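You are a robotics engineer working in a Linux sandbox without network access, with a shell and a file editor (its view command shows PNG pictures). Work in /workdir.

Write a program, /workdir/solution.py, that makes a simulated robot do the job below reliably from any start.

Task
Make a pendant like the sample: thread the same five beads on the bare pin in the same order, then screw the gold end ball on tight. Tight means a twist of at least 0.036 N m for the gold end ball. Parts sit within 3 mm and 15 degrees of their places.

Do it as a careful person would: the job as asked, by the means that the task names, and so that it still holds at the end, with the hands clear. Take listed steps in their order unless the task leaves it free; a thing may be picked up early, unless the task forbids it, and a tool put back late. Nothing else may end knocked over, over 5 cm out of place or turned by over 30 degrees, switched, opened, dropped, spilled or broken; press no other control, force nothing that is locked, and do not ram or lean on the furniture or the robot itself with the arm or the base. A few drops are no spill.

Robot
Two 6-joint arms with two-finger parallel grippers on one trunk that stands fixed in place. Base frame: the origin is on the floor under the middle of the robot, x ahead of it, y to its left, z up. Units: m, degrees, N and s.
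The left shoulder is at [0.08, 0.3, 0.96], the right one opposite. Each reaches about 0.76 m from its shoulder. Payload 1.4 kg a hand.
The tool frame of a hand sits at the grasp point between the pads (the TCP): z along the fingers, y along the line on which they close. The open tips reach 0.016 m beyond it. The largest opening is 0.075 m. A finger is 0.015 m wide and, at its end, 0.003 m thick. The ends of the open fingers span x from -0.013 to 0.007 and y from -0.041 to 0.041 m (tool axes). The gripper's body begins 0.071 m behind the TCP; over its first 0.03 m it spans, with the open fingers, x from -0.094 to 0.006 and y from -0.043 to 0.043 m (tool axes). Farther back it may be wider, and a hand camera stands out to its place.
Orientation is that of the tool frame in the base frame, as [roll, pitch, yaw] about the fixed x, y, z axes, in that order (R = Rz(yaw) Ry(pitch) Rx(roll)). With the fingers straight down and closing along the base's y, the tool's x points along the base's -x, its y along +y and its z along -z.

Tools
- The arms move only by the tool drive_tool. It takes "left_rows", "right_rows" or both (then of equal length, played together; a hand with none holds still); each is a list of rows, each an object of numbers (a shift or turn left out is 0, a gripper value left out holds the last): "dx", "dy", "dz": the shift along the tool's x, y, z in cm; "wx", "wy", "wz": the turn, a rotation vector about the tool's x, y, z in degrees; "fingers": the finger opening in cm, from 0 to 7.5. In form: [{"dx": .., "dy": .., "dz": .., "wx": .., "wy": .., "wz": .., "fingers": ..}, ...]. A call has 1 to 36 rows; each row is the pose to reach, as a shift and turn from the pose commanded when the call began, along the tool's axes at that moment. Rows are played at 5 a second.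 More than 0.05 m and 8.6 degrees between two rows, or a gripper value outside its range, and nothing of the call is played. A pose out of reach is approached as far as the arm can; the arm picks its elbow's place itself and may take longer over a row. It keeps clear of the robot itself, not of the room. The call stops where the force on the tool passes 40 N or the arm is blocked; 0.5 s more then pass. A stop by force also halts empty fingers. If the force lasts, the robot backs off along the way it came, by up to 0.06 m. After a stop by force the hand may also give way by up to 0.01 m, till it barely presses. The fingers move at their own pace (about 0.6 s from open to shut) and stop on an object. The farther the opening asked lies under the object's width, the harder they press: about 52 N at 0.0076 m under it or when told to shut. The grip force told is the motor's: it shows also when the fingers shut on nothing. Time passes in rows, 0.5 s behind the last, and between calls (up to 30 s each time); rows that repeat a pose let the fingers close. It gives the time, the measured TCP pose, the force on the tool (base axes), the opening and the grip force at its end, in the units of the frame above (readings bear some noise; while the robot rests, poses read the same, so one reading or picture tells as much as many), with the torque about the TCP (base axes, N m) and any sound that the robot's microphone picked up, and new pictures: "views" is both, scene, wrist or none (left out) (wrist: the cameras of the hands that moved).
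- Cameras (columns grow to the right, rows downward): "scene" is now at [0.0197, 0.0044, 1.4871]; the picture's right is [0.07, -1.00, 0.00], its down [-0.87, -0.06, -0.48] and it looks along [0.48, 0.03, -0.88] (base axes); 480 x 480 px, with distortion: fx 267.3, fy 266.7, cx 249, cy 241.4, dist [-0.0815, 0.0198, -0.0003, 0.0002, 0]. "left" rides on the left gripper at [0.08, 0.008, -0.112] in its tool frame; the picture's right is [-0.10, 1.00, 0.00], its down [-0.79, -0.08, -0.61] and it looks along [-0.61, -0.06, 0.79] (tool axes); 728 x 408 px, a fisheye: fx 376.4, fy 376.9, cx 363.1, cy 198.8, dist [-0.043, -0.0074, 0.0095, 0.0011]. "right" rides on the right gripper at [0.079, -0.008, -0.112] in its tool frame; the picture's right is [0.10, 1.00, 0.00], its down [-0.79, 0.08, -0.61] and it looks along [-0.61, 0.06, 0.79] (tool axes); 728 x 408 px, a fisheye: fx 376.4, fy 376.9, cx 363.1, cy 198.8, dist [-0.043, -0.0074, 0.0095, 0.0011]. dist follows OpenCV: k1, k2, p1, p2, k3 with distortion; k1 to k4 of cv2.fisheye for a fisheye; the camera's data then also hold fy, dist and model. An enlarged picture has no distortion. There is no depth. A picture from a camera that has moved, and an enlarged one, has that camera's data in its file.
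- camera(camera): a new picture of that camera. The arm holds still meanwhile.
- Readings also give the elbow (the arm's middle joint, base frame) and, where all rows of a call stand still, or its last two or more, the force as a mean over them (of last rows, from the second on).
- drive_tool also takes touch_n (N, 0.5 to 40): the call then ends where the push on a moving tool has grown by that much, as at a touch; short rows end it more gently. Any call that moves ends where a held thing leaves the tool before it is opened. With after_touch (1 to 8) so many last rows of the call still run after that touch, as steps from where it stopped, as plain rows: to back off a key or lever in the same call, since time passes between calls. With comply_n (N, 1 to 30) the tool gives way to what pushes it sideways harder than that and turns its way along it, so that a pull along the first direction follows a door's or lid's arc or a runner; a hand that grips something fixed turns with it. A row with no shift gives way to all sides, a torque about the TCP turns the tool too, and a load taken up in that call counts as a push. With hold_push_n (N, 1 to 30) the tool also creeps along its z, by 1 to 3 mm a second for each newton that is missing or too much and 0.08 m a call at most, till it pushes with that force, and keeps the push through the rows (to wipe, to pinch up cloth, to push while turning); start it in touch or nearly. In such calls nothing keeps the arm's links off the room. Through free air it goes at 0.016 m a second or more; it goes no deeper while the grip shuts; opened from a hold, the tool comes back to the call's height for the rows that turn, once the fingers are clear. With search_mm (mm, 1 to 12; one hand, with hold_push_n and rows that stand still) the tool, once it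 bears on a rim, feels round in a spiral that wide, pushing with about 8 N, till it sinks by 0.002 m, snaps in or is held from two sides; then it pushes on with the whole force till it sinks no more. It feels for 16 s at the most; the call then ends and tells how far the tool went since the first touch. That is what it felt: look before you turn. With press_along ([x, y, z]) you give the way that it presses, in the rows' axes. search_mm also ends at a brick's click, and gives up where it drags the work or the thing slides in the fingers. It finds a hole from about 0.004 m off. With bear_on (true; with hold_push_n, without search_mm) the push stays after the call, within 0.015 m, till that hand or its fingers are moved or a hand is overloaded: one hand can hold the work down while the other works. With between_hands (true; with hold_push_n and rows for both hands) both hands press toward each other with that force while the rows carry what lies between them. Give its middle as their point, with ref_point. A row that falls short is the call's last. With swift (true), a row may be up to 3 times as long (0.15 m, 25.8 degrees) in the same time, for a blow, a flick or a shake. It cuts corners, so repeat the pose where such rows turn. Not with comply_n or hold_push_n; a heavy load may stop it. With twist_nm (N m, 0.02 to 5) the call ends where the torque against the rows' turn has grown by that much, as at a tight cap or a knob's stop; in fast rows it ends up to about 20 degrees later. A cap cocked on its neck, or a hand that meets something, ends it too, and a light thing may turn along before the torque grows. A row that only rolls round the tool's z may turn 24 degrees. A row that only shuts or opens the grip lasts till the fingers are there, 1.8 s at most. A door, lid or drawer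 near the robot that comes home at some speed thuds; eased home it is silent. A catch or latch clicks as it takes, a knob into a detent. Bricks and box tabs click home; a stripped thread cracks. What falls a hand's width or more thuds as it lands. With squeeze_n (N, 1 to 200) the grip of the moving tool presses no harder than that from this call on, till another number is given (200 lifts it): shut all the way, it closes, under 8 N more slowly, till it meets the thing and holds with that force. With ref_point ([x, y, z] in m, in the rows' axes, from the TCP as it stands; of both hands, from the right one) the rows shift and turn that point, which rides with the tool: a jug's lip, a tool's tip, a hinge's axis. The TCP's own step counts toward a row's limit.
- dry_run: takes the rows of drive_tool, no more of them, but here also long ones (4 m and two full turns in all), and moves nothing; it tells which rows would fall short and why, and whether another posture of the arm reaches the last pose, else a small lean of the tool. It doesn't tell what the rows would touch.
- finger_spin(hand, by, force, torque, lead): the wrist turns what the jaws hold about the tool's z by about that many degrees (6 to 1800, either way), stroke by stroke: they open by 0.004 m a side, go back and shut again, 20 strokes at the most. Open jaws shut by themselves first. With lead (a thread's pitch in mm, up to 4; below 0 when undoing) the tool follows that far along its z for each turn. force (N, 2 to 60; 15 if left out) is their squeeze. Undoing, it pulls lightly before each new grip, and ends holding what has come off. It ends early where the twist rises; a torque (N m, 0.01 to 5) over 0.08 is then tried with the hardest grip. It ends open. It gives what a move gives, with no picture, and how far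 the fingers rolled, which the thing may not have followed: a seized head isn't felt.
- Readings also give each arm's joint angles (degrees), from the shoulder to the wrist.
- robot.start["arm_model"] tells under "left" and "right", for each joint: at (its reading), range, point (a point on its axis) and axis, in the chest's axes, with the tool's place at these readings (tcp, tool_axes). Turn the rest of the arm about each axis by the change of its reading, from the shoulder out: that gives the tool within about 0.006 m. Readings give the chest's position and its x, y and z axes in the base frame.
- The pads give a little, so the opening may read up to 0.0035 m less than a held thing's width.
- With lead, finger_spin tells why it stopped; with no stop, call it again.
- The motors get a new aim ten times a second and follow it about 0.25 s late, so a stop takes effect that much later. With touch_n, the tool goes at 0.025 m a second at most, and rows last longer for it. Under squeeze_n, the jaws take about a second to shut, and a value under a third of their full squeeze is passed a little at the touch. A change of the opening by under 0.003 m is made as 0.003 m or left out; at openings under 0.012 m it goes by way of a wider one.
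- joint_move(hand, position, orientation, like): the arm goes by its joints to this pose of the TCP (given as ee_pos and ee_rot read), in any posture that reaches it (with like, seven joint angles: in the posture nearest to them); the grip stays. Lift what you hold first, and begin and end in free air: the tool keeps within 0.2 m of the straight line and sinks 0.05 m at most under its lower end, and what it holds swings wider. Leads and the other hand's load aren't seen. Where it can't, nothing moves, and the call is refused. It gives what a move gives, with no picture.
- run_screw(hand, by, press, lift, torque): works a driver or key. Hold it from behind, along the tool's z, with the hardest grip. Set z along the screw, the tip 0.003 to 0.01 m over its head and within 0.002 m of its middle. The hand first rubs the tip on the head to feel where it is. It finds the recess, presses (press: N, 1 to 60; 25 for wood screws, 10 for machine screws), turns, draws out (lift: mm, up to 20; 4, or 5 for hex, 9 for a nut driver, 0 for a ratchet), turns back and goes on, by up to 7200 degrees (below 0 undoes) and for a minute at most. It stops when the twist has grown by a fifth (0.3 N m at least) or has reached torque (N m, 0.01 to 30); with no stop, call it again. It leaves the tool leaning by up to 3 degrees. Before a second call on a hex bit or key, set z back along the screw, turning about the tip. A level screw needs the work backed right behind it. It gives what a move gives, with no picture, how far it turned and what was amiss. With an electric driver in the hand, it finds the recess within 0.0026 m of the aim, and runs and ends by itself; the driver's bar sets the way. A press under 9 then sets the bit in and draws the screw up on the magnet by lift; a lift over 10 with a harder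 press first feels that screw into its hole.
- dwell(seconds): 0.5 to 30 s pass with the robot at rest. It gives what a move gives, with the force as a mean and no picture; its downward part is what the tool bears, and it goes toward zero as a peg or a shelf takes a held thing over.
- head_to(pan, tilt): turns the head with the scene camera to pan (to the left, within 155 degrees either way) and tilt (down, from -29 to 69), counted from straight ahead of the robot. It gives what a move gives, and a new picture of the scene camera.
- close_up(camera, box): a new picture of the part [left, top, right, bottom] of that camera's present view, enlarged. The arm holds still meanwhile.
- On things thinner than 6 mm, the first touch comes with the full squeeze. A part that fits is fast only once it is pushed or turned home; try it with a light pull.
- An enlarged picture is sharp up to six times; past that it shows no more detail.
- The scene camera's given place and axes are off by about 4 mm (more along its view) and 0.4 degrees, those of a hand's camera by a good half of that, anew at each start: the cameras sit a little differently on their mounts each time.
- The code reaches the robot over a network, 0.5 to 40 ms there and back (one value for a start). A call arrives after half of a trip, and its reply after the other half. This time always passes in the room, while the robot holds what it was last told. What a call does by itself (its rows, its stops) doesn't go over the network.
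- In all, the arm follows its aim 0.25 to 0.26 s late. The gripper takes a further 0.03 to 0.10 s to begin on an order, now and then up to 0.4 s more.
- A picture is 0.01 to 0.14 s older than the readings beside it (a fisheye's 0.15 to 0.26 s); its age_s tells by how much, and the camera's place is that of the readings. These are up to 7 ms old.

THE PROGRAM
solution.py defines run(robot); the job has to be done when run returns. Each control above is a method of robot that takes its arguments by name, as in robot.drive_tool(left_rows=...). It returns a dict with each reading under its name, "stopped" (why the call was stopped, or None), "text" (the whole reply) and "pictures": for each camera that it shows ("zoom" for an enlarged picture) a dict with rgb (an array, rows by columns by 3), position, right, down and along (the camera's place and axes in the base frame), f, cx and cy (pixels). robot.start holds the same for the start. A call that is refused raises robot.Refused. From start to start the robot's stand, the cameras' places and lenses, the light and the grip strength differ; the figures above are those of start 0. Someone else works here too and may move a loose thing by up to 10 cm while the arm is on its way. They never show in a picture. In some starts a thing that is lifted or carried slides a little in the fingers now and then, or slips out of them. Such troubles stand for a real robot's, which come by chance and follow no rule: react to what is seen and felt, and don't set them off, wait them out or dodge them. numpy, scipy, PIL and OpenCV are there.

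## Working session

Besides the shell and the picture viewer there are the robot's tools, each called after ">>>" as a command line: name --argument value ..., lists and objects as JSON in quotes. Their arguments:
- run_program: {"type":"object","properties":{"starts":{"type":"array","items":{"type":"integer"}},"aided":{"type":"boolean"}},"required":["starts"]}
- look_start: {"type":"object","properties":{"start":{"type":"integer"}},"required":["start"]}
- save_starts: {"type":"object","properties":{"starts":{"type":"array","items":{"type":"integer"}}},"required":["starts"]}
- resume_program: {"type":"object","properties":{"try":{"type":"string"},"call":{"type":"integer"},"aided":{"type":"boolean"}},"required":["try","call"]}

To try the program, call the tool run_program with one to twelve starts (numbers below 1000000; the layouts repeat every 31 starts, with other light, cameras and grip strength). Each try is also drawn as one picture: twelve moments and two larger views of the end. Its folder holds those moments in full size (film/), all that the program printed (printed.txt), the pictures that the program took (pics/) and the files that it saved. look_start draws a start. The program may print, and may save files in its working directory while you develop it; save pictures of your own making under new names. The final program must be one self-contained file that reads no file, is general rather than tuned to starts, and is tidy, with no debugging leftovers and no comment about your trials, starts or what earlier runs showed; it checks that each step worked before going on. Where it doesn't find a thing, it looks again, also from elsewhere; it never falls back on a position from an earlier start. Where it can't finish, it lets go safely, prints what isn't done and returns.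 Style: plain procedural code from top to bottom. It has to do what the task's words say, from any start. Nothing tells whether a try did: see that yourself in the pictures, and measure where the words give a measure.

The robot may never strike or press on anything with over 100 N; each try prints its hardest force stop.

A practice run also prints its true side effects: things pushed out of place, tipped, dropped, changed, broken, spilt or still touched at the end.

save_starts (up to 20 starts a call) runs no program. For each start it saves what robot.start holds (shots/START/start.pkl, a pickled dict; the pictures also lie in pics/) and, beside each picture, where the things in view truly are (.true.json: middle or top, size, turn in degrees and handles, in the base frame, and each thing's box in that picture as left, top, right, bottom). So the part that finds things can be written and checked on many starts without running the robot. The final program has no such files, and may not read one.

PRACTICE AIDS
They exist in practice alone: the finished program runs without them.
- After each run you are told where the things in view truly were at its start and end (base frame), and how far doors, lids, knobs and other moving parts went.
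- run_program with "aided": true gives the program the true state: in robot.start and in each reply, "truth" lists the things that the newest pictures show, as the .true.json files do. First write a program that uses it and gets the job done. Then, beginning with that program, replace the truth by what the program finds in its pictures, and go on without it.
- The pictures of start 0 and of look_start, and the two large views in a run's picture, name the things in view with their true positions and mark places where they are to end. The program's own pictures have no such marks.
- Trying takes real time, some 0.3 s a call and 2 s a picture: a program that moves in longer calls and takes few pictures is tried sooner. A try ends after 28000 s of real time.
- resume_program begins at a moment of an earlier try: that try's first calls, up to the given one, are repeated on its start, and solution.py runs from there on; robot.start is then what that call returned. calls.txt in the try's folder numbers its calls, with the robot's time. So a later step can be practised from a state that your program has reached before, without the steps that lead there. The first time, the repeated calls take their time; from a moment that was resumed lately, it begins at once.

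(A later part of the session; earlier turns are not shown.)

```bash
cd /workdir; for r in runs/056* runs/057* runs/058*; do echo == $r; grep -E "YAW|^twist" $r/dbg.txt | cut -c1-200; done
```

```text
== runs/056_start951734
 391.6 YAW (-70.0, 0, 898) (-99.0, 0, 884) (-90.0, 0, 857)
 412.1 YAW 0 0.018 (-148.0, 0, 898) (-99.0, 0, 884) (-101.0, 0, 874) (-90.0, 0, 857)
 427.9 YAW 1 0.017 (137.0, 0, 898) (-99.0, 0, 884) (-101.0, 0, 874) (-90.0, 0, 857)
 443.4 YAW 2 0.028 (56.0, 0, 898) (-99.0, 0, 884) (-101.0, 0, 874) (-90.0, 0, 857)
 459.4 YAW 3 0.04 (-24.0, 0, 898) (-99.0, 0, 884) (-101.0, 0, 874) (-90.0, 0, 857)
 475.1 YAW 4 0.02 (-103.0, 0, 898) (-99.0, 0, 884) (-101.0, 0, 874) (-90.0, 0, 857)
 490.7 YAW 5 0.028 (178.0, 0, 897) (-99.0, 0, 884) (-101.0, 0, 874) (-90.0, 0, 857)
 506.1 YAW 6 0.015 (99.0, 0, 897) (-99.0, 0, 884) (-101.0, 0, 874) (-90.0, 0, 857)
 524.1 YAW 7 0.03 (19.0, 0, 897) (-99.0, 0, 884) (-101.0, 0, 874) (-90.0, 0, 857)
 539.8 YAW 8 0.038 (-60.0, 0, 897) (-99.0, 0, 884) (-101.0, 0, 874) (-90.0, 0, 857)
 555.1 YAW 9 0.028 (-139.0, 0, 897) (-100.0, 0, 884) (-101.0, 0, 874) (-90.0, 0, 857)
 571.0 YAW 10 0.032 (141.0, 0, 897) (-100.0, 0, 884) (-101.0, 0, 874) (-90.0, 0, 857)
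 586.6 YAW 11 0.03 (61.0, 0, 896) (-100.0, 0, 884) (-101.0, 0, 874) (-90.0, 0, 857)
 604.9 YAW 12 0.045 (-19.0, 0, 896) (-100.0, 0, 884) (-101.0, 0, 874) (-90.0, 0, 857)
 620.4 YAW 13 0.025 (-98.0, 0, 896) (-100.0, 0, 884) (-101.0, 0, 874) (-90.0, 0, 857)
 635.7 YAW 14 0.03 (-177.0, 0, 896) (-100.0, 0, 884) (-101.0, 0, 874) (-90.0, 0, 857)
 651.1 YAW 15 0.002 (103.0, 0, 896) (-100.0, 0, 884) (-101.0, 0, 874) (-90.0, 0, 857)
 666.5 YAW 16 0.022 (24.0, 0, 896) (-100.0, 0, 884) (-101.0, 0, 874) (-90.0, 0, 857)
 682.2 YAW 17 0.04 (-56.0, 0, 896) (-101.0, 0, 884) (-102.0, 0, 874) (-90.0, 0, 857)
 700.6 YAW 18 0.07 (-130.0, 0, 895) (-106.0, 0, 884) (-106.0, 0, 874) (-92.0, 0, 857)
 721.6 YAW 19 0.095 (179.0, 0, 895) (-108.0, 0, 884) (-108.0, 0, 874) (-91.0, 0, 857)
 736.8 YAW 20 0.095 (129.0, 0, 895) (-110.0, 0, 884) (-110.0, 0, 874) (-90.0, 0, 857)
 752.2 YAW 21 0.11 (98.0, 0, 895) (-114.0, 0, 884) (-113.0, 0, 874) (-92.0, 0, 857)
 770.3 YAW 22 0.107 (84.0, 0, 895) (-114.0, 0, 884) (-113.0, 0, 874) (-90.0, 0, 857)
 785.9 YAW 23 0.082 (13.0, 0, 895) (-121.0, 0, 884) (-120.0, 0, 874) (-92.0, 0, 857)
 801.3 YAW 24 0.128 (13.0, 0, 895) (-121.0, 0, 884) (-120.0, 0, 874) (-92.0, 0, 857)
 819.4 YAW 25 0.14 (7.0, 0, 895) (-124.0, 0, 884) (-123.0, 0, 874) (-92.0, 0, 857)
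 834.9 YAW 26 0.132 (7.0, 0, 895) (-124.0, 0, 884) (-123.0, 0, 874) (-92.0, 0, 857)
 855.7 YAW 27 0.15 (7.0, 0, 895) (-124.0, 0, 884) (-124.0, 0, 874) (-92.0, 0, 857)
 873.9 YAW 28 0.138 (7.0, 0, 895) (-124.0, 0, 884) (-124.0, 0, 874) (-92.0, 0, 857)
 892.2 YAW 29 0.112 (7.0, 0, 895) (-124.0, 0, 884) (-124.0, 0, 874) (-92.0, 0, 857)
== runs/057_start951734
 391.6 YAW -70 -99 -90
 409.3 YAW 0 10 -148 beads -99 -101 -90
 424.9 YAW 1 10 139 beads -99 -101 -90
 440.5 YAW 2 10 59 beads -100 -101 -90
 459.1 YAW 3 10 -21 beads -99 -101 -90
 477.4 YAW 4 10 -98 beads -99 -101 -90
 498.4 YAW 5 10 -176 beads -99 -101 -90
 514.2 YAW 6 10 103 beads -99 -101 -90
 530.0 YAW 7 10 24 beads -99 -101 -90
 545.8 YAW 8 10 -55 beads -100 -102 -91
 564.3 YAW 9 10 -131 beads -100 -101 -90
 585.5 YAW 10 10 149 beads -99 -101 -90
 604.0 YAW 11 10 69 beads -99 -101 None
 619.6 YAW 12 10 -8 beads -99 -101 None
 635.5 YAW 13 10 -86 beads -99 -101 None
 659.4 YAW 14 10 -167 beads -99 -101 None
 675.0 YAW 15 10 113 beads -100 -101 None
 691.0 YAW 16 6 42 beads -149 -102 None  113/-0.01 95/0.02 82/-0.02 62/0.01 42/0.07
 715.0 YAW 17 6 -39 beads -149 -102 None  42/0.00 21/0.00 1/0.01 -19/0.02 -39/0.01
 733.7 YAW 18 6 -71 beads -153 -105 None  -39/0.03 -55/0.01 -60/0.06 -67/0.06 -71/0.07
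 749.7 YAW 19 6 -113 beads -155 -107 None  -70/0.00 -69/0.05 -86/0.04 -104/0.06 -113/0.05
 765.3 YAW 20 10 -129 beads -157 -109 None  -112/0.02 -111/0.07 -111/0.07 -114/0.01 -130/0.03
 784.0 YAW 21 10 156 beads -161 -112 None  -129/0.04 -147/0.03 -165/0.04 176/0.05 156/0.05
 802.2 YAW 22 10 106 beads -168 -120 None  156/0.00 156/0.01 138/0.03 126/0.03 106/0.04
 821.1 YAW 23 15 58 beads 177 -134 None  106/-0.01 103/0.04 97/0.04 77/0.04 57/0.09
 842.5 YAW 24 15 20 beads 175 -136 None  58/0.02 59/0.04 45/0.05 26/0.05 20/0.06
 858.5 YAW 25 15 8 beads 173 -138 None  20/0.00 20/0.03 10/0.03 8/0.08 8/0.06
 874.1 YAW 26 25 8 beads 173 -138 None  9/-0.03 8/0.12 7/0.16 7/0.18 7/0.16
 889.9 YAW 27 25 8 beads 172 -139 None  8/-0.01 8/0.11 7/0.17 7/0.14 7/0.16
 905.7 YAW 28 25 8 beads 172 -139 None  8/0.01 7/0.09 7/0.17 7/0.14 7/0.12
 923.9 YAW 29 25 8 beads 172 -139 None  9/-0.05 8/0.08 7/0.15 7/0.08 7/0.14
 939.4 YAW 30 45 8 beads 172 -139 None  9/0.00 6/0.21 6/0.26 7/0.22 6/0.26
 954.8 YAW 31 45 8 beads 172 -139 None  9/-0.01 7/0.19 6/0.23 6/0.25 6/0.20
== runs/058_start714256
 453.9 YAW -81 -89 -90
 469.6 YAW 0 10 -159 beads -90 -107 -91
 485.5 YAW 1 10 121 beads -90 -107 -91
 501.2 YAW 2 10 43 beads -89 -106 -90
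 525.0 YAW 3 10 -35 beads -90 -106 -90
 541.5 YAW 4 10 -115 beads -90 -107 -90
 560.5 YAW 5 10 166 beads -89 -106 -90
 577.1 YAW 6 10 88 beads -117 -107 -91
 593.7 YAW 7 10 11 beads -117 -108 -91
 618.1 YAW 8 10 -69 beads -117 -108 -91
 634.9 YAW 9 10 -149 beads -117 -108 -91
 653.8 YAW 10 10 133 beads -116 -107 -90
 669.6 YAW 11 10 56 beads -116 -107 -90
 688.5 YAW 12 10 -24 beads -116 -107 -90
 708.2 YAW 13 10 -104 beads -116 -107 -90
 724.5 YAW 14 10 178 beads -116 -107 -90
 743.6 YAW 15 10 101 beads -116 -107 -90
 760.5 YAW 16 6 21 beads -116 -107 -90  101/-0.03 81/0.04 61/0.05 41/0.04 21/0.03
 776.7 YAW 17 6 -59 beads -118 -108 -90  21/0.00 1/0.02 -19/0.00 -39/0.07 -59/0.05
 793.4 YAW 18 6 -86 beads -121 -111 -91  -58/-0.01 -61/0.07 -72/0.08 -82/0.07 -87/0.04
 809.7 YAW 19 6 -97 beads -122 -112 -92  -85/-0.01 -92/0.12 -95/0.06 -97/0.04 -98/0.06
 829.5 YAW 20 10 -143 beads -126 -115 -92  -96/0.01 -111/0.04 -124/0.06 -142/0.05 -144/0.06
 845.5 YAW 21 10 163 beads -130 -119 -92  -143/-0.01 -158/0.06 -175/0.03 170/0.03 163/0.03
 863.9 YAW 22 10 149 beads -131 -121 -92  163/0.00 165/0.04 157/0.06 150/0.08 149/0.07
 883.1 YAW 23 15 148 beads -131 -121 -92  150/-0.04 150/0.08 150/0.08 148/0.07 148/0.06
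 899.4 YAW 24 15 99 beads -136 -125 -92  149/0.02 138/0.05 121/0.04 102/0.09 99/0.04
 916.2 YAW 25 15 64 beads -140 -129 -91  99/0.00 99/0.12 101/0.04 82/0.03 63/0.05
 935.5 YAW 26 25 64 beads -140 -129 -92  64/0.00 64/0.07 63/0.18 63/0.10 62/0.10
 951.4 YAW 27 25 64 beads -140 -129 -92  65/0.03 64/0.07 62/0.17 63/0.11 63/0.13
 967.3 YAW 28 25 63 beads -140 -129 -92  65/-0.03 63/0.10 62/0.15 63/0.09 62/0.16
 984.0 YAW 29 25 64 beads -140 -129 -92  65/-0.01 64/0.10 63/0.11 63/0.06 62/0.11
1004.8 YAW 30 45 44 beads -143 -132 -92  64/0.00 61/0.23 51/0.05 43/0.27 42/0.25
1020.4 YAW 31 45 40 beads -145 -133 -92  45/0.03 41/0.29 40/0.23 40/0.25 39/0.31
```

```bash
cd /workdir; cat src/a_base.py src/b_arm.py
```

```text
"""Make a pendant like the sample: thread its five beads on the bare pin and screw the gold ball on tight.

The head's camera maps the board and reads the sample. The arms' readings are too coarse for a bead's bore,
so each part is picked and threaded under the hand's own camera, looking straight down on it.
"""
from contextlib import suppress
from functools import lru_cache, partial
from itertools import permutations

import cv2
import numpy as np
from scipy import ndimage
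from scipy.optimize import least_squares
from scipy.spatial.transform import Rotation
import pickle  #D
np.set_printoptions(linewidth=200, suppress=True, precision=2)  #D
DBG = []  #D
LOG = open('dbg.txt', 'w')  #D
def log(*a): print(f"{NOW.get('time', 0):6.1f}", *a, file=LOG, flush=True)  #D
def keep(name, im): DBG.append(name); cv2.imwrite(f'd{len(DBG):03d}_{name}.jpg', im)  #D

MM = 0.001
UP = np.array([0.0, 0.0, 1.0])
OTHER = {'left': 'right', 'right': 'left'}
SIDE = {'left': 1, 'right': -1}

# The arm: its six working joints, and a dying shake of them (degrees) that outdoes their friction.
JOINTS = [0, 1, 3, 4, 5, 6]
SHAKE = np.array([(1.2, 1.2, -1.1, -1.1, 0.9, 0.9, -0.7, -0.7, 0, 0),
                  (1, -1, 1, -1, 1, -1, 0.8, -0.6, 0, 0),
                  (0, 1, 1, -1, -1, 0.8, 0.8, -0.6, 0, 0)])[[0, 1, 2, 2, 0, 2]].T * [0.37, 0.9, 0.5, 0.4, 0.3, 0.25]

# The hand, in tool axes: where a bead is held, and the pads' front corners.
GRASP = np.array([0.0, 0.0, 0.010])
FINGER_REACH = 7.5 * MM
EMPTY = 8 * MM
PAD_CORNER = np.array([0.005, 0.0, 0.016])
FINGER_HULL = [(0.008, 0.003, 0.017), (0.007, 0.025, -0.04), (-0.05, 0.025, -0.04)]
FINGER_OUTLINES = {
    -1: [(-2.75, -7.6), (0, 0), (1.0, -0.15), (1.8, 0.1), (2.8, -0.7), (5.05, -7.6)],
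    1: [(-5.4, -7.6), (-2.85, -0.5), (-1.6, 0.35), (-0.8, 0), (0, 0), (1.1, -7.6)]}

# Leaning one way the hand's camera looks at the fingertips from the side; leaning the other way,
# with the wrist rolled round, it looks straight down on them.
SIDE_TILT = 35
SIDE_JOINTS = np.array([30.0, 40, 80, 55, 90, 0])
STROKE = 40
OVERHEAD_LEAN = 25
OVERHEAD_ROLLS = (-115, -90, -65)

# The parts: radius, half axis along the bore and half height (mm), and their tone.
SHAPES = {'green': (8.0, 6.6, 5.5), 'pink': (8.0, 6.6, 5.5), 'blue': (8.0, 6.6, 5.5),
          'red': (7.0, 5.4, 4.5), 'white': (8.47, 8.3, 6.5), 'gold': (7.0, 7.0, 6.5),
          'silver': (7.25, 5.5, 4.5), 'black': (7.0, 5.4, 4.5)}
TONES = {'green': (4.84, -0.31, -0.26), 'pink': (5.08, 0.59, 0.2), 'blue': (4.9, -0.04, 0.47),
         'black': (4.57, 0.15, -0.01), 'red': (4.78, 0.75, 0), 'white': (5.32, 0.11, -0.02),
         'silver': (5.27, 0.11, -0.05), 'gold': (5.12, 0.23, -0.31)}
FLUTES, FLUTE_DEPTH = 12, 0.035
MOUTH_RADII = (2.1, 2.88)
BEAD_COUNT = 5

# The pin, its holder's plates (half length, half width, drop), the board's half size and the stands on it (mm).
PIN_RADIUS = 1.5
PIN_FLAT = 0.62
PIN_LENGTH = 61 * MM
BALL_SEAT = 2 * MM
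HOLDER = [(17.65, 13.67, 0), (17.65, 13.67, 15), (24.5, 19.5, 15)]
HOLDER_HEIGHT = 27 * MM
HOLDER_TO_TIP = 63 * MM
FELT = (185, 90)
FELT_TO_TIP = 87.5 * MM
STAND_TOP = 13 * MM
STAND_HEIGHT = 10.5 * MM

# How high over the pin's tip the hands travel, and the head's pans and tilts for looking over the board.
CRUISE = 32 * MM
HEAD_VIEWS = [(0, 56), (-25, 56), (25, 56), (0, 42)]

NOW = {}     # the latest readings
ARMS = {}    # what is known about each arm
PLACES = {}  # where the things are
HELD = {}    # the part in the fingers: its name, and its middle and lower mouth in the tool's axes
BOARD = {}   # the board's middle and axes, and the tones of its beads
STANDS = {}  # each part's stand, from the pin in the board's axes; from afar a bare stand looks like some parts
BARE = []    # places at which a close look showed no part
LAST = {}  #D


class Trouble(Exception):
    """A step can't be finished."""


def unit(v):
    return np.asarray(v, float) / np.linalg.norm(v)


def rotation(degrees):
    return cv2.Rodrigues(np.radians(np.asarray(degrees, float)))[0]


def turn_of(R):
    return Rotation.from_matrix(R).as_rotvec(degrees=True)


def attitude(yaw, tilt=SIDE_TILT):
    """Fingers down, leaning by tilt toward the heading yaw."""
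    return rotation([0, 0, yaw]) @ rotation([0, -tilt, 0]) @ np.diag([-1.0, 1.0, -1.0])


# ---------------------------------------------------------------- the arms

def chain(hand, q, point=(0, 0, 0)):
    """Place of a point of the tool, the tool's axes and their Jacobian at the joint angles q."""
    model = ARMS[hand]['model']
    R, shift = np.array(NOW['chest axes'], float).T, ARMS[hand]['chest']
    axes, pivots = [], []
    for i, angle in zip(JOINTS, q):
        axis, pivot = unit(R @ model['axis'][i]), R @ model['point'][i] + shift
        turn = rotation(axis * (angle - model['at'][i]))
        R, shift = turn @ R, turn @ (shift - pivot) + pivot
        axes.append(axis)
        pivots.append(pivot)
    tool = R @ np.transpose(model['tool_axes'])
    place = R @ model['tcp'] + shift + tool @ point
    return place, tool, np.c_[np.radians(np.cross(axes, place - np.array(pivots))), axes].T


def joints_for(hand, place, tool, q, point=(0, 0, 0)):
    for _ in range(12):
        p, R, jacobian = chain(hand, q, point)
        step = np.linalg.solve(jacobian, np.r_[place - p, turn_of(tool @ R.T)])
        q = q + step / max(1, np.abs(step).max() / 15)
        if np.abs(step).max() < 0.002:
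            return q
    raise Trouble(f'the {hand} hand does not reach that far')


def read_pose(hand):
    return (np.array(NOW[hand + '_ee_pos']),
            Rotation.from_euler('xyz', NOW[hand + '_ee_rot'], degrees=True).as_matrix())


def true_pose(hand, point=GRASP):
    """Where a point of the tool is once the joints' zero errors are allowed for."""
    return chain(hand, ARMS[hand]['q'] + ARMS[hand]['zero'], point)[:2]


def note(reply):
    """Take in the readings. The tool's pose tells the joint angles more finely, unless the arm is stretched out."""
    NOW.update(reply)
    for hand, arm in ARMS.items():
        arm['q'] = np.array(NOW[hand + '_joint angles'])[JOINTS]
        with suppress(Trouble):
            arm['q'] = joints_for(hand, *read_pose(hand), arm['q'])
    return reply


def in_rows(hand, path):
    """A path of joint angles, with more of them wherever a step is too long for one row."""
    steps = [ARMS[hand]['aim']]
    for q in path:
        (p0, R0, _), (p, R, _) = chain(hand, steps[-1]), chain(hand, q)
        count = 1 + int(max(np.linalg.norm(p - p0) / 0.04, np.linalg.norm(turn_of(R0.T @ R)) / 7))
        steps += list(np.linspace(steps[-1], q, count + 1)[1:])
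    return steps[1:]


def play(robot, hand, path, opening=None, **options):
    """Command a path of joint angles. Gives the reason why it was cut short, if it was."""
    arm, path = ARMS[hand], in_rows(hand, path)
    for k in range(0, len(path), 36):
        p0, R0, _ = chain(hand, arm['aim'])
        rows = []
        for q in path[k:k + 36]:
            p, R, _ = chain(hand, q)
            row = np.r_[R0.T @ (p - p0) * 100, turn_of(R0.T @ R)].tolist()
            rows.append(dict(zip(('dx', 'dy', 'dz', 'wx', 'wy', 'wz'), row)))
        if opening is not None:
            rows[0]['fingers'] = float(opening * 100)
        stopped = note(robot.drive_tool(**{hand + '_rows': rows}, **options))['stopped']
        arm['aim'] = arm['q'] if stopped else q
        if stopped:
            log('   stopped', hand, stopped)  #D
            return stopped
    return None


def move(robot, hand, path, opening=None):
    stopped = play(robot, hand, path, opening)
    if stopped:
        raise Trouble(f'the {hand} arm was stopped: {stopped}')


def aimed_pose(hand, point=GRASP):
    return chain(hand, ARMS[hand]['aim'] + ARMS[hand]['zero'], point)[:2]


def held_up(hand):
    """Whether the hand bears on something: it stays higher over its aim than friction explains."""
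    return true_pose(hand)[0][2] - aimed_pose(hand)[0][2] > 11 * MM


def path_through(hand, poses, point=GRASP):
    arm = ARMS[hand]
    q, path = arm['aim'] + arm['zero'], []
    for place, tool in poses:
        q = joints_for(hand, place, tool, q, point)
        path.append(q - arm['zero'])
    return path


def line(start, end, pace):
    """Poses along a straight line with an even turn."""
    turn = turn_of(end[1] @ start[1].T)
    count = 1 + int(max(np.linalg.norm(end[0] - start[0]) / pace, np.linalg.norm(turn) / 6))
    return [(start[0] + share * (end[0] - start[0]), rotation(share * turn) @ start[1])
            for share in np.arange(1, count + 1) / count]


def travel(robot, hand, stops, opening=None, pace=0.025, point=GRASP):
    """Carry a point of the tool along straight lines through some poses (place, axes)."""
    poses = [aimed_pose(hand, point)]
    for stop in stops:
        poses += line(poses[-1], stop, pace)
    move(robot, hand, path_through(hand, poses[1:] + poses[-1:], point), opening)


def settle(robot, hand, q):
    """Aim at joint angles near by and shake the joints about them, so that they rest in the middle of their play."""
    move(robot, hand, q + SHAKE)


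def set_fingers(robot, hand, opening, **options):
    play(robot, hand, [ARMS[hand]['aim']] * 3, opening, **options)
    log('   fingers', hand, opening, NOW[hand + '_opening'], NOW[hand + '_finger_force'], NOW['stopped'] or '', [l for l in NOW['text'].split('\n') if 'sound' in l or 'hear' in l])  #D
    return NOW[hand + '_opening']


def heading(hand, place):
    """The yaw in which the arm stretches toward a place."""
    reach = place - ARMS[hand]['chest'] - ARMS[hand]['model']['point'][0]
    return np.degrees(np.arctan2(reach[1], reach[0]))


def overhead(hand, place, point=GRASP, roll=None):
    """The joint angles to ask for that put a point of the tool at a place, with the camera right above it."""
    roll = roll or ARMS[hand]['roll']

    def misfit(q):
        p, R, _ = chain(hand, np.r_[q, roll] + ARMS[hand]['zero'], point)
        return np.r_[(p - place) * 5, R[2, 1], R[2, 0] - np.sin(np.radians(OVERHEAD_LEAN))]
    low, high = np.array(ARMS[hand]['model']['range'])[JOINTS[:5]].T
    return np.r_[least_squares(misfit, [40, 40, 80, 55, 115], bounds=(low + 12, high - 2)).x, roll]


def swing(robot, hand, q, opening=None):
    """Go to other joint angles through free air."""
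    start = ARMS[hand]['aim']
    count = 1 + int(np.linalg.norm((q - start) * [1.4, 1.4, 1.2, 1, 1, 1]) / 5)
    move(robot, hand, [start + (q - start) * min(1, k / count) for k in range(1, count + 2)], opening)


def glide(robot, hand, places, opening=None, pace=0.02):
    """Carry the grasp point through some places, with the camera above it all the way."""
    points = [aimed_pose(hand)[0]]
    for place in places:
        points += list(np.linspace(points[-1], place, 2 + int(np.linalg.norm(place - points[-1]) / pace))[1:])
    move(robot, hand, [overhead(hand, point) for point in points[1:] + points[-1:]], opening)


def above(place):
    """The point over a place at which the fingers clear everything on the board."""
    return np.r_[place[:2], max(place[2], PLACES['pin'][2] + CRUISE)]


def rise(robot, hand):
    """Go straight up till the hand is clear; from there on its wrist has the usual roll."""
    place, tool = aimed_pose(hand)
    if abs(ARMS[hand]['aim'][5] - ARMS[hand]['roll']) < 10:
        glide(robot, hand, [above(place)], pace=6 * MM)
    else:
        travel(robot, hand, [(above(place), tool)], pace=6 * MM)
    ARMS[hand]['roll'] = OVERHEAD_ROLLS[0]


def park(robot, hand):
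    """Take the hand out to its side, where it hides nothing from the head."""
    if not ARMS[hand]['parked']:
        if 'pin' in PLACES:
            rise(robot, hand)
        swing(robot, hand, overhead(hand, ARMS[hand]['chest'] + [0.33, 0.41 * SIDE[hand], 0.01]))
        ARMS[hand]['parked'] = True
```

```bash
cd /workdir; ls runs | tail -30; ls runs/054_start951734 | head -30; cat runs/054_start951734/printed.txt; grep -rl "gold" runs/054_start951734 --include=*.txt --include=*.json | head
```

```text
051_start5
051_start7
052_start0
052_start12
052_start24
052_start7
053_start2
053_start21
053_start24
053_start5
054_start140036
054_start152344
054_start266921
054_start318481
054_start403385
054_start471530
054_start533566
054_start608180
054_start714256
054_start775026
054_start868060
054_start951734
055_start124012
055_start217013
055_start714256
055_start868060
055_start951734
056_start951734
057_start951734
058_start714256
calls.txt
film
film.png
pics
printed.txt
solution.py
Done: green, silver, white, pink, black and the gold ball, screwed tight.
runs/054_start951734/printed.txt
```

```bash
cd /workdir; ls -d runs/023*; for d in runs/023*; do echo $d; ls $d | head; cut -c1-220 $d/printed.txt | head -90; done
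```

```text
runs/023_start7
runs/023_start7
calls.txt
d001_full.jpg
d002_full.jpg
d003_full.jpg
d004_full.jpg
d005_full.jpg
d006_full.jpg
d007_full.jpg
d008_full.jpg
d009_full.jpg
```

```bash
cd /workdir; ls runs/023_start7 | grep -v jpg; grep -vE "miss|fingers|ball " runs/023_start7/dbg.txt | cut -c1-260 | tail -90; tail -5 runs/054_start951734/calls.txt | cut -c1-300; ls runs/054_start951734/film
```

```text
calls.txt
dbg.txt
film
film.png
pics
printed.txt
solution.py
stroke0.pkl
stroke1.pkl
stroke10.pkl
stroke11.pkl
stroke12.pkl
stroke2.pkl
stroke3.pkl
stroke4.pkl
stroke5.pkl
stroke6.pkl
stroke7.pkl
stroke8.pkl
stroke9.pkl
 327.8      creep right [ 2.32 -1.55 -4.68] [-8.4, -2.8, -2.0]
 329.2      creep right [ 0.38  0.35 -2.38] [-3.3, -1.6, -0.5]
 330.1      creep right [ 0.49  0.15 -1.07] [-1.6, -0.4, 0.2]
 332.3 before 4 6 [('gold', [1.0, 0.0, 0.0], 112.0, 1), ('bare', [1.0, 0.0, -39.0], -90.0, 1)] [1.04 0.39 1.25] [0.3, 0.7, 0.8] [-0.04, 0.08, -0.01]
 334.3   at 20 [('gold', [3.0, 1.0, 0.0], 92.0, 2), ('bare', [1.0, 1.0, -39.0], -90.0, 2)] [1.   3.02 0.82] [2.3, 1.4, 2.6] [-0.02, 0.02, 0.05] 6.6 []
 336.3   at 0 [('gold', [3.0, 1.0, 0.0], 72.0, 2), ('bare', [1.0, 1.0, -39.0], -90.0, 2)] [1.43 2.92 0.4 ] [1.6, 0.8, 3.1] [-0.01, -0.01, 0.05] 7.1 []
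 338.3   at -20 [('gold', [0.0, -1.0, 0.0], 52.0, 1), ('bare', [0.0, 0.0, -39.0], -92.0, 0)] [-0.68  0.88  0.72] [-3.5, -2.3, 0.1] [0.05, -0.05, 0.03] 6.6 []
 340.3   at -40 [('gold', [1.0, -1.0, 0.0], 32.0, 1), ('bare', [0.0, -1.0, -38.0], -92.0, 1)] [-0.2   0.21  1.73] [-3.0, -2.9, -0.6] [0.03, 0.01, 0.03] 7.0 []
 341.7 after 4 [('gold', [0.0, 0.0, 0.0], 32.0, 0), ('bare', [0.0, 0.0, -39.0], -91.0, 0)]
 341.7 STORED stroke4
 345.4      creep right [ 1.97 -1.85 -4.55] [-7.6, -3.0, -1.4]
 346.5      creep right [ 1.36 -1.14 -3.44] [-2.9, -1.4, -0.6]
 347.7      creep right [-0.26  0.78 -0.44] [-1.1, -0.2, -0.4]
 349.8 before 5 6 [('gold', [1.0, 0.0, 0.0], 33.0, 1), ('bare', [1.0, 0.0, -39.0], -91.0, 1)] [ 0.82 -0.65 -2.02] [-3.6, -1.2, 0.6] [0.01, -0.05, -0.04]
 351.9   at 20 [('gold', [3.0, 1.0, 0.0], 14.0, 2), ('bare', [1.0, 0.0, -39.0], -90.0, 2)] [ 0.17  2.07 -2.68] [2.5, 1.9, 2.1] [0.02, 0.01, 0.04] 6.1 []
 353.9   at 0 [('gold', [3.0, 1.0, 0.0], -5.0, 2), ('bare', [1.0, 0.0, -39.0], -90.0, 2)] [ 0.38  1.96 -2.88] [2.4, 1.3, 2.0] [0.01, 0.01, 0.05] 6.5 []
 355.9   at -20 [('gold', [0.0, -2.0, 0.0], -25.0, 1), ('bare', [0.0, -1.0, -38.0], -92.0, 1)] [-2.13  0.02 -2.14] [-3.2, -2.4, -0.7] [0.02, -0.01, 0.06] 6.1 []
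 357.9   at -40 [('gold', [0.0, -2.0, 0.0], -45.0, 2), ('bare', [0.0, -1.0, -38.0], -92.0, 2)] [-1.86 -0.15 -1.24] [-2.9, -3.0, -1.1] [0.05, -0.03, 0.05] 5.7 []
 359.3 after 5 [('gold', [0.0, 0.0, 0.0], -44.0, 0), ('bare', [0.0, 0.0, -39.0], -91.0, 0)]
 359.3 STORED stroke5
 362.9      creep right [ 2.18 -0.71 -4.75] [-4.8, -2.2, -0.1]
 364.3      creep right [ 1.08 -0.32 -1.96] [-3.8, -2.4, 0.1]
 365.3      creep right [ 0.27  0.27 -0.76] [-3.1, -1.7, -0.3]
 367.4 before 6 6 [('gold', [1.0, 0.0, 0.0], -44.0, 1), ('bare', [1.0, 0.0, -39.0], -91.0, 1)] [ 1.02  0.57 -1.18] [-1.2, -0.3, -0.2] [-0.01, -0.02, -0.02]
 369.4   at 20 [('gold', [3.0, 1.0, 0.0], -61.0, 2), ('bare', [1.0, 1.0, -39.0], -90.0, 2)] [ 0.67  2.71 -1.9 ] [0.4, 0.7, 1.4] [0.04, -0.02, 0.06] 6.3 []
 371.5   at 0 [('gold', [2.0, 1.0, 0.0], -69.0, 2), ('bare', [1.0, 1.0, -39.0], -90.0, 2)] [ 1.3   2.61 -2.11] [2.0, 1.2, 1.7] [0.01, 0.02, 0.04] 7.6 []
 373.5   at -20 [('gold', [0.0, 0.0, 0.0], -73.0, 0), ('bare', [0.0, 0.0, -39.0], -92.0, 0)] [-1.41  1.89 -1.69] [-3.3, -3.1, 0.5] [0.07, -0.01, 0.05] 7.8 []
 375.5   at -40 [('gold', [0.0, 0.0, 0.0], -73.0, 0), ('bare', [0.0, 0.0, -39.0], -92.0, 0)] [-1.76  1.81 -0.91] [-2.2, -3.1, -0.7] [0.04, 0.04, 0.08] 6.8 []
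 376.9 after 6 [('gold', [0.0, 0.0, 0.0], -72.0, 0), ('bare', [0.0, 0.0, -39.0], -91.0, 0)]
 376.9 STORED stroke6
 380.5      creep right [ 2.21 -1.01 -4.68] [-6.6, -2.9, -1.6]
 381.9      creep right [ 1.5  -0.02 -2.36] [-1.5, -0.7, -0.2]
 383.0      creep right [ 1.11 -0.01  0.25] [-3.0, -0.6, 0.2]
 386.1 before 7 10 [('gold', [0.0, 0.0, 1.0], -72.0, 0), ('bare', [0.0, 0.0, -37.0], -91.0, 0)] [-0.45 -0.07 -4.96] [-3.2, -0.3, 0.3] [0.03, -0.07, -0.01]
 388.1   at 20 [('gold', [1.0, 0.0, 1.0], -82.0, 0), ('bare', [0.0, 0.0, -38.0], -92.0, 0)] [-0.86  2.04 -5.62] [2.5, 2.5, 1.0] [0.04, 0.02, 0.02] 11.1 []
 390.1   at 0 [('gold', [0.0, 0.0, 0.0], -82.0, 0), ('bare', [0.0, 0.0, -38.0], -92.0, 0)] [ 0.45  2.52 -5.7 ] [3.8, 1.8, 0.6] [0.02, -0.01, 0.05] 9.6 []
 392.2   at -20 [('gold', [-1.0, -1.0, 0.0], -83.0, 1), ('bare', [0.0, -1.0, -38.0], -92.0, 1)] [-0.83  0.65 -5.29] [-1.1, -0.4, -0.3] [0.01, 0.05, 0.08] 10.7 []
 394.2   at -40 [('gold', [-2.0, -2.0, 1.0], -81.0, 2), ('bare', [-1.0, -1.0, -38.0], -91.0, 2)] [-0.86 -0.03 -3.93] [-2.7, -3.2, 0.2] [0.03, 0.0, 0.07] 9.1 []
 395.6 after 7 [('gold', [0.0, 0.0, 0.0], -80.0, 0), ('bare', [0.0, 0.0, -39.0], -90.0, 0)]
 395.6 STORED stroke7
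 399.2      creep right [ 2.7  -0.91 -4.95] [-7.2, -3.1, -1.3]
 400.6      creep right [ 1.39  0.59 -2.04] [-2.4, -0.5, -0.2]
 401.5      creep right [1.41 0.09 0.89] [-3.6, -1.7, -0.2]
 404.6 before 8 10 [('gold', [1.0, 0.0, 0.0], -80.0, 1), ('bare', [1.0, 0.0, -39.0], -90.0, 1)] [ 1.24  0.99 -0.27] [-0.8, 0.3, 0.6] [-0.06, 0.01, -0.04]
 406.7   at 20 [('gold', [2.0, 1.0, 0.0], -81.0, 2), ('bare', [1.0, 0.0, -39.0], -91.0, 1)] [ 0.99  3.63 -1.2 ] [3.8, 1.0, 2.6] [-0.01, 0.01, 0.1] 11.6 []
 408.7   at 0 [('gold', [1.0, 0.0, 0.0], -81.0, 1), ('bare', [1.0, 0.0, -39.0], -91.0, 1)] [ 2.03  3.22 -1.7 ] [3.7, 1.5, 1.5] [0.0, 0.04, 0.07] 10.2 []
 410.7   at -20 [('gold', [0.0, -1.0, 0.0], -83.0, 1), ('bare', [0.0, 0.0, -39.0], -92.0, 1)] [-0.18  1.17 -0.95] [-0.4, -1.4, -0.2] [-0.02, 0.0, 0.07] 11.9 []
 412.7   at -40 [('gold', [0.0, -1.0, 0.0], -82.0, 1), ('bare', [0.0, 0.0, -39.0], -92.0, 1)] [-0.62  0.4  -0.38] [-1.7, -1.9, -0.1] [0.04, 0.03, 0.05] 10.3 []
 414.2 after 8 [('gold', [0.0, 0.0, 0.0], -82.0, 0), ('bare', [0.0, 0.0, -39.0], -92.0, 0)]
 414.2 STORED stroke8
 417.8      creep right [ 2.29 -0.81 -4.24] [-3.1, -1.0, -0.3]
 419.0      creep right [ 1.37 -0.51 -2.34] [-3.4, -1.5, 0.4]
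 420.1      creep right [ 0.67 -0.22 -1.76] [-1.7, -0.6, 0.3]
 422.1 before 9 15 [('gold', [0.0, 0.0, 0.0], -81.0, 0), ('bare', [0.0, 0.0, -39.0], -91.0, 0)] [-0.19  0.52 -2.45] [-2.8, -0.6, 0.6] [0.0, -0.05, -0.05]
 424.1   at 20 [('gold', [1.0, 1.0, 0.0], -83.0, 1), ('bare', [0.0, 1.0, -39.0], -92.0, 1)] [-0.46  3.22 -3.26] [4.0, 1.6, 1.3] [-0.01, 0.01, 0.09] 12.2 []
 426.1   at 0 [('gold', [0.0, 1.0, 0.0], -82.0, 0), ('bare', [0.0, 0.0, -39.0], -92.0, 0)] [ 0.54  2.95 -3.73] [1.3, 0.4, 0.9] [0.02, -0.02, 0.04] 10.8 []
 428.1   at -20 [('gold', [0.0, -1.0, 0.0], -83.0, 1), ('bare', [0.0, 0.0, -39.0], -92.0, 1)] [-1.34  0.87 -2.88] [-0.4, -2.0, 0.0] [-0.01, -0.02, 0.1] 12.1 []
 430.1   at -40 [('gold', [0.0, -1.0, 0.0], -82.0, 1), ('bare', [0.0, 0.0, -38.0], -92.0, 1)] [-2.06  0.7  -1.85] [-2.6, -2.5, -0.4] [0.04, 0.0, 0.03] 10.8 []
 431.5 after 9 [('gold', [0.0, 0.0, 0.0], -82.0, 0), ('bare', [0.0, 0.0, -39.0], -92.0, 0)]
 431.5 STORED stroke9
 435.2      creep right [ 2.09 -2.05 -5.5 ] [-2.8, -0.3, 0.7]
 436.5      creep right [ 0.77  0.86 -4.09] [0.2, 1.2, 1.0]
 437.7      creep right [ 0.19  0.87 -0.99] [-2.2, -0.3, 0.3]
 439.8 before 10 20 [('gold', [1.0, 0.0, 0.0], -81.0, 1), ('bare', [1.0, 0.0, -39.0], -91.0, 1)] [ 0.4  -0.48 -1.19] [-2.0, -0.1, 1.0] [-0.04, -0.01, -0.02]
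 441.8   at 20 [('gold', [1.0, 1.0, 0.0], -83.0, 1), ('bare', [0.0, 1.0, -39.0], -93.0, 1)] [-0.74  2.9  -1.57] [1.1, 1.4, 1.1] [0.03, -0.04, 0.11] 17.9 []
 443.8   at 0 [('gold', [0.0, 0.0, 0.0], -83.0, 0), ('bare', [0.0, 0.0, -39.0], -92.0, 0)] [ 1.21  3.24 -1.32] [2.4, 1.0, 2.2] [0.04, -0.01, 0.03] 17.1 []
 445.9   at -20 [('gold', [0.0, 0.0, 0.0], -83.0, 0), ('bare', [0.0, 0.0, -39.0], -93.0, 0)] [ 0.73  1.86 -0.89] [0.2, -0.8, 1.1] [0.0, 0.01, 0.14] 17.8 []
 447.9   at -40 [('gold', [0.0, -1.0, 0.0], -83.0, 1), ('bare', [0.0, 0.0, -39.0], -92.0, 1)] [-0.51  1.23  0.12] [-2.5, -3.2, 0.4] [0.03, -0.02, 0.06] 17.2 []
 449.1 after 10 [('gold', [0.0, 0.0, 0.0], -82.0, 0), ('bare', [0.0, 0.0, -39.0], -92.0, 0)]
 449.1 STORED stroke10
 452.7      creep right [ 3.16 -1.32 -3.57] [-7.1, -3.0, -1.3]
 453.8      creep right [ 1.12 -0.43 -1.39] [-2.2, -1.4, -0.4]
 454.8      creep right [ 0.7   0.07 -1.18] [-3.4, -1.0, 0.2]
 456.6 before 11 30 [('gold', [0.0, 0.0, 0.0], -82.0, 0), ('bare', [0.0, 0.0, -39.0], -92.0, 0)] [-0.09  0.36  0.19] [-0.5, 0.5, 1.7] [-0.04, 0.03, -0.04]
 458.6   at 20 [('gold', [1.0, 1.0, 0.0], -83.0, 1), ('bare', [0.0, 0.0, -39.0], -93.0, 1)] [-0.02  3.45 -0.12] [2.3, 0.9, 3.7] [-0.04, -0.01, 0.18] 30.1 []
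 460.6   at 0 [('gold', [0.0, 1.0, 0.0], -83.0, 0), ('bare', [0.0, 0.0, -39.0], -93.0, 0)] [1.63 3.89 0.06] [-0.5, -1.0, 0.8] [0.04, -0.07, 0.17] 28.4 []
 462.6   at -20 [('gold', [0.0, 0.0, 0.0], -84.0, 0), ('bare', [0.0, 0.0, -39.0], -93.0, 0)] [0.33 2.16 0.31] [-2.1, -2.5, 0.3] [0.05, -0.01, 0.22] 29.2 []
 464.6   at -40 [('gold', [0.0, 0.0, 0.0], -83.0, 0), ('bare', [0.0, 0.0, -39.0], -93.0, 0)] [-0.69  1.56  1.62] [-2.9, -2.8, 0.2] [0.03, -0.03, 0.14] 28.6 []
 466.0 after 11 [('gold', [0.0, 0.0, 0.0], -82.0, 0), ('bare', [0.0, 0.0, -39.0], -92.0, 0)]
 466.0 STORED stroke11
 469.6      creep right [ 2.1  -1.14 -5.18] [-0.7, 0.2, 0.4]
 471.0      creep right [ 1.62 -0.52 -0.65] [-4.3, -1.4, -1.2]
 471.9      creep right [ 0.49  0.67 -0.87] [-2.6, -0.7, 0.7]
 473.3 before 12 50 [('gold', [0.0, 0.0, 0.0], -82.0, 0), ('bare', [0.0, 0.0, -39.0], -92.0, 0)] [-0.49 -0.46  0.87] [-2.7, 0.5, 0.6] [-0.04, 0.02, -0.03]
 475.3   at 20 [('gold', [0.0, 1.0, 0.0], -85.0, 0), ('bare', [0.0, 0.0, -39.0], -95.0, 0)] [-1.15  2.63  0.54] [2.9, 0.5, 3.2] [-0.08, 0.06, 0.43] 54.0 []
 477.3   at 0 [('gold', [0.0, 0.0, 0.0], -84.0, 0), ('bare', [0.0, 0.0, -39.0], -94.0, 0)] [1.01 2.96 0.43] [0.2, -0.2, 1.0] [-0.01, -0.03, 0.31] 54.5 []
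 479.3   at -20 [('gold', [0.0, 0.0, -1.0], -86.0, 0), ('bare', [0.0, 0.0, -39.0], -96.0, 0)] [1.43 2.85 0.99] [-1.8, -3.5, 0.4] [0.0, -0.03, 0.44] 53.7 []
 481.3   at -40 [('gold', [0.0, 0.0, -1.0], -85.0, 0), ('bare', [0.0, 0.0, -39.0], -94.0, 0)] [-0.01  1.94  1.89] [-1.7, -3.7, 0.3] [0.05, 0.01, 0.32] 54.1 []
 482.7 after 12 [('gold', [0.0, 0.0, 0.0], -81.0, 0), ('bare', [0.0, 0.0, -39.0], -91.0, 0)]
 482.7 STORED stroke12
531 835.1 s head_to
532 835.4 s close_up
533 835.6 s close_up
534 835.7 s close_up
535 838.8 s close_up
00_0s.png
01_53s.png
02_78s.png
03_116s.png
04_167s.png
05_208s.png
06_292s.png
07_363s.png
08_505s.png
09_694s.png
10_771s.png
11_839s.png
```

```bash
cd /workdir; ls runs/055_start124012/pics | tail -8; ls runs/055_start124012/pics | grep -c true; ls runs/055_start124012 | grep -v jpg; grep -E "STROKE" runs/055_start124012/dbg.txt | awk '{printf "%s ", $4} END {print ""}'; for s in 217013 714256 868060 951734; do grep -E "STROKE" runs/055_start$s/dbg.txt | awk '{printf "%s ", $4} END {print ""}'; done; grep -n "" runs/055_start124012/calls.txt | head -3
```

```text
516_zoom.json
516_zoom.png
517_zoom.json
517_zoom.png
518_zoom.json
518_zoom.png
519_zoom.json
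519_zoom.png
0
calls.txt
dbg.txt
film
film.png
pics
placed.pkl
printed.txt
solution.py
0.042 0.048 0.05 0.035 0.053 0.042 0.05 0.03 0.02 0.042 0.038 0.055 0.05 0.048 0.035 0.058 0.045 0.048 0.08 0.102 0.143 
0.02 0.04 0.028 0.032 0.038 0.023 0.038 0.032 0.03 0.04 0.048 0.045 0.038 0.042 0.028 0.032 0.035 0.035 0.078 0.14 0.095 
0.055 0.04 0.038 0.042 0.038 0.053 0.04 0.04 0.045 0.042 0.053 0.03 0.045 0.06 0.042 0.012 0.05 0.025 0.073 0.123 0.13 
0.048 0.042 0.068 0.032 0.04 0.04 0.02 0.052 0.048 0.02 0.02 0.035 0.05 0.055 0.025 0.028 0.032 0.055 0.098 0.053 0.17 0.145 
0.022 0.028 0.028 0.015 0.038 0.025 0.05 0.042 0.02 0.032 0.025 0.022 0.023 0.03 0.032 0.015 0.018 0.022 0.095 0.06 0.115 0.04 0.032 0.148 0.143 
1:1 1.6 s drive_tool
2:2 1.6 s close_up
3:3 8.8 s drive_tool
```

```bash
cd /workdir; for s in 124012 217013 868060; do grep STORED runs/055_start$s/dbg.txt; t=$(grep STORED runs/055_start$s/dbg.txt | awk '{print $1}'); grep " $t s" runs/055_start$s/calls.txt; grep HAND runs/055_start$s/dbg.txt | tail -1; done; ls runs/057_start951734 | grep -v jpg; ls runs/057_start951734/pics | wc -l; ls runs/057_start951734/pics | tail -4; cat picmap.py; sed -n 1,60p src/c_vis.py
```

```text
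 346.2 STORED placed
242 346.2 s drive_tool
 287.1 HAND gold right
 352.6 STORED placed
252 352.6 s drive_tool
253 352.6 s close_up
 296.7 HAND gold right
 479.8 STORED placed
314 479.8 s drive_tool
315 479.8 s close_up
 414.8 HAND gold right
calls.txt
dbg.txt
film
film.png
late.pkl
pics
printed.txt
solution.py
350
771_zoom.json
771_zoom.png
773_zoom.json
773_zoom.png
import glob,os,cv2,sys
from mont import mont
def picmap(d):
    calls=[l.split() for l in open(d+'/calls.txt') if l.split()[-1] in('close_up','head_to','camera')]
    pics=sorted(glob.glob(d+'/pics/*.png'),key=lambda f:int(os.path.basename(f).split('_')[0]))
    return {int(c[0]):(float(c[1]),p) for c,p in zip(calls,pics[len(pics)-len(calls):])}
def sheet(d,cs,cols=6,size=260,out='/tmp/m.png'):
    m=picmap(d); ims=[]
    for c in cs:
        if c in m:
            im=cv2.resize(cv2.imread(m[c][1]),(size,size),interpolation=cv2.INTER_AREA); cv2.putText(im,f'{c} {m[c][0]:.0f}s',(2,14),0,0.5,(0,255,0)); ims.append(im)
    mont(ims,cols,out,1)


# ---------------------------------------------------------------- pictures

def project(pic, points):
    d = np.asarray(points, float) - pic['position']
    depth = np.maximum(d @ pic['along'], 1e-6)
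    a, b = d @ pic['right'] / depth, d @ pic['down'] / depth
    r, k, scale = np.hypot(a, b) + 1e-9, pic.get('dist'), 1
    if pic.get('model') == 'fisheye':
        t = np.arctan(r)
        scale = t * (1 + k[0] * t ** 2 + k[1] * t ** 4 + k[2] * t ** 6 + k[3] * t ** 8) / r
    elif k is not None:
        scale = 1 + k[0] * r ** 2 + k[1] * r ** 4
    return np.stack([pic['cx'] + pic['f'] * a * scale, pic['cy'] + pic.get('fy', pic['f']) * b * scale], -1)


def placed(hand, pic):
    """A hand's picture, with its camera where the arm's corrected model has it."""
    eye, tool = true_pose(hand, ARMS[hand]['eye'])
    return {**pic, 'position': eye, **{key: tool @ axis for key, axis in ARMS[hand]['view'].items()}}


def enlarge(robot, name, camera, point, radius):
    rows, columns = camera['rgb'].shape[:2]
    half = radius / np.linalg.norm(point - camera['position']) * camera['f']
    half = int(np.clip(half, max(rows, columns) / 12, rows / 2))
    u, v = np.clip(project(camera, point), half, [columns - half, rows - half]).astype(int).tolist()
    reply = note(robot.close_up(camera=name, box=[u - half, v - half, u + half, v + half]))
    NOW['seen truth'] = reply.get('truth', [])  #D
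    return reply['pictures']['zoom']


def look(robot, hand, point, radius=0.02):
    """An enlarged picture of what lies round a point, from a hand's camera."""
    return placed(hand, enlarge(robot, hand, placed(hand, ARMS[hand]['camera']), point, radius))


def view_axes(pic, point, up=UP):
    ray = unit(point - pic['position'])
    across = unit(np.cross(ray, up))
    return across, np.cross(ray, across), ray


def facing(pic, point, half, step, up=UP):
    """The picture redrawn as seen straight toward a point, at step metres a pixel there."""
    across, down, _ = view_axes(pic, point, up)
    n = int(round(half / step))
    grid = np.arange(-n, n + 1) * step
    uv = project(pic, point + grid[None, :, None] * across + grid[:, None, None] * down).astype(np.float32)
    rgb = pic['rgb'].astype(np.float32)
    shrink = step * pic['f'] / np.linalg.norm(point - pic['position'])
    if shrink > 1.3:
        rgb = cv2.GaussianBlur(rgb, (0, 0), 0.4 * shrink)
    return np.clip(cv2.remap(rgb, uv[..., 0], uv[..., 1], cv2.INTER_CUBIC, borderMode=cv2.BORDER_REPLICATE), 0, 255)


def at_height(pic, point, height):
    """The points of the same rays that lie at a height."""
    ray = point - pic['position']
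```

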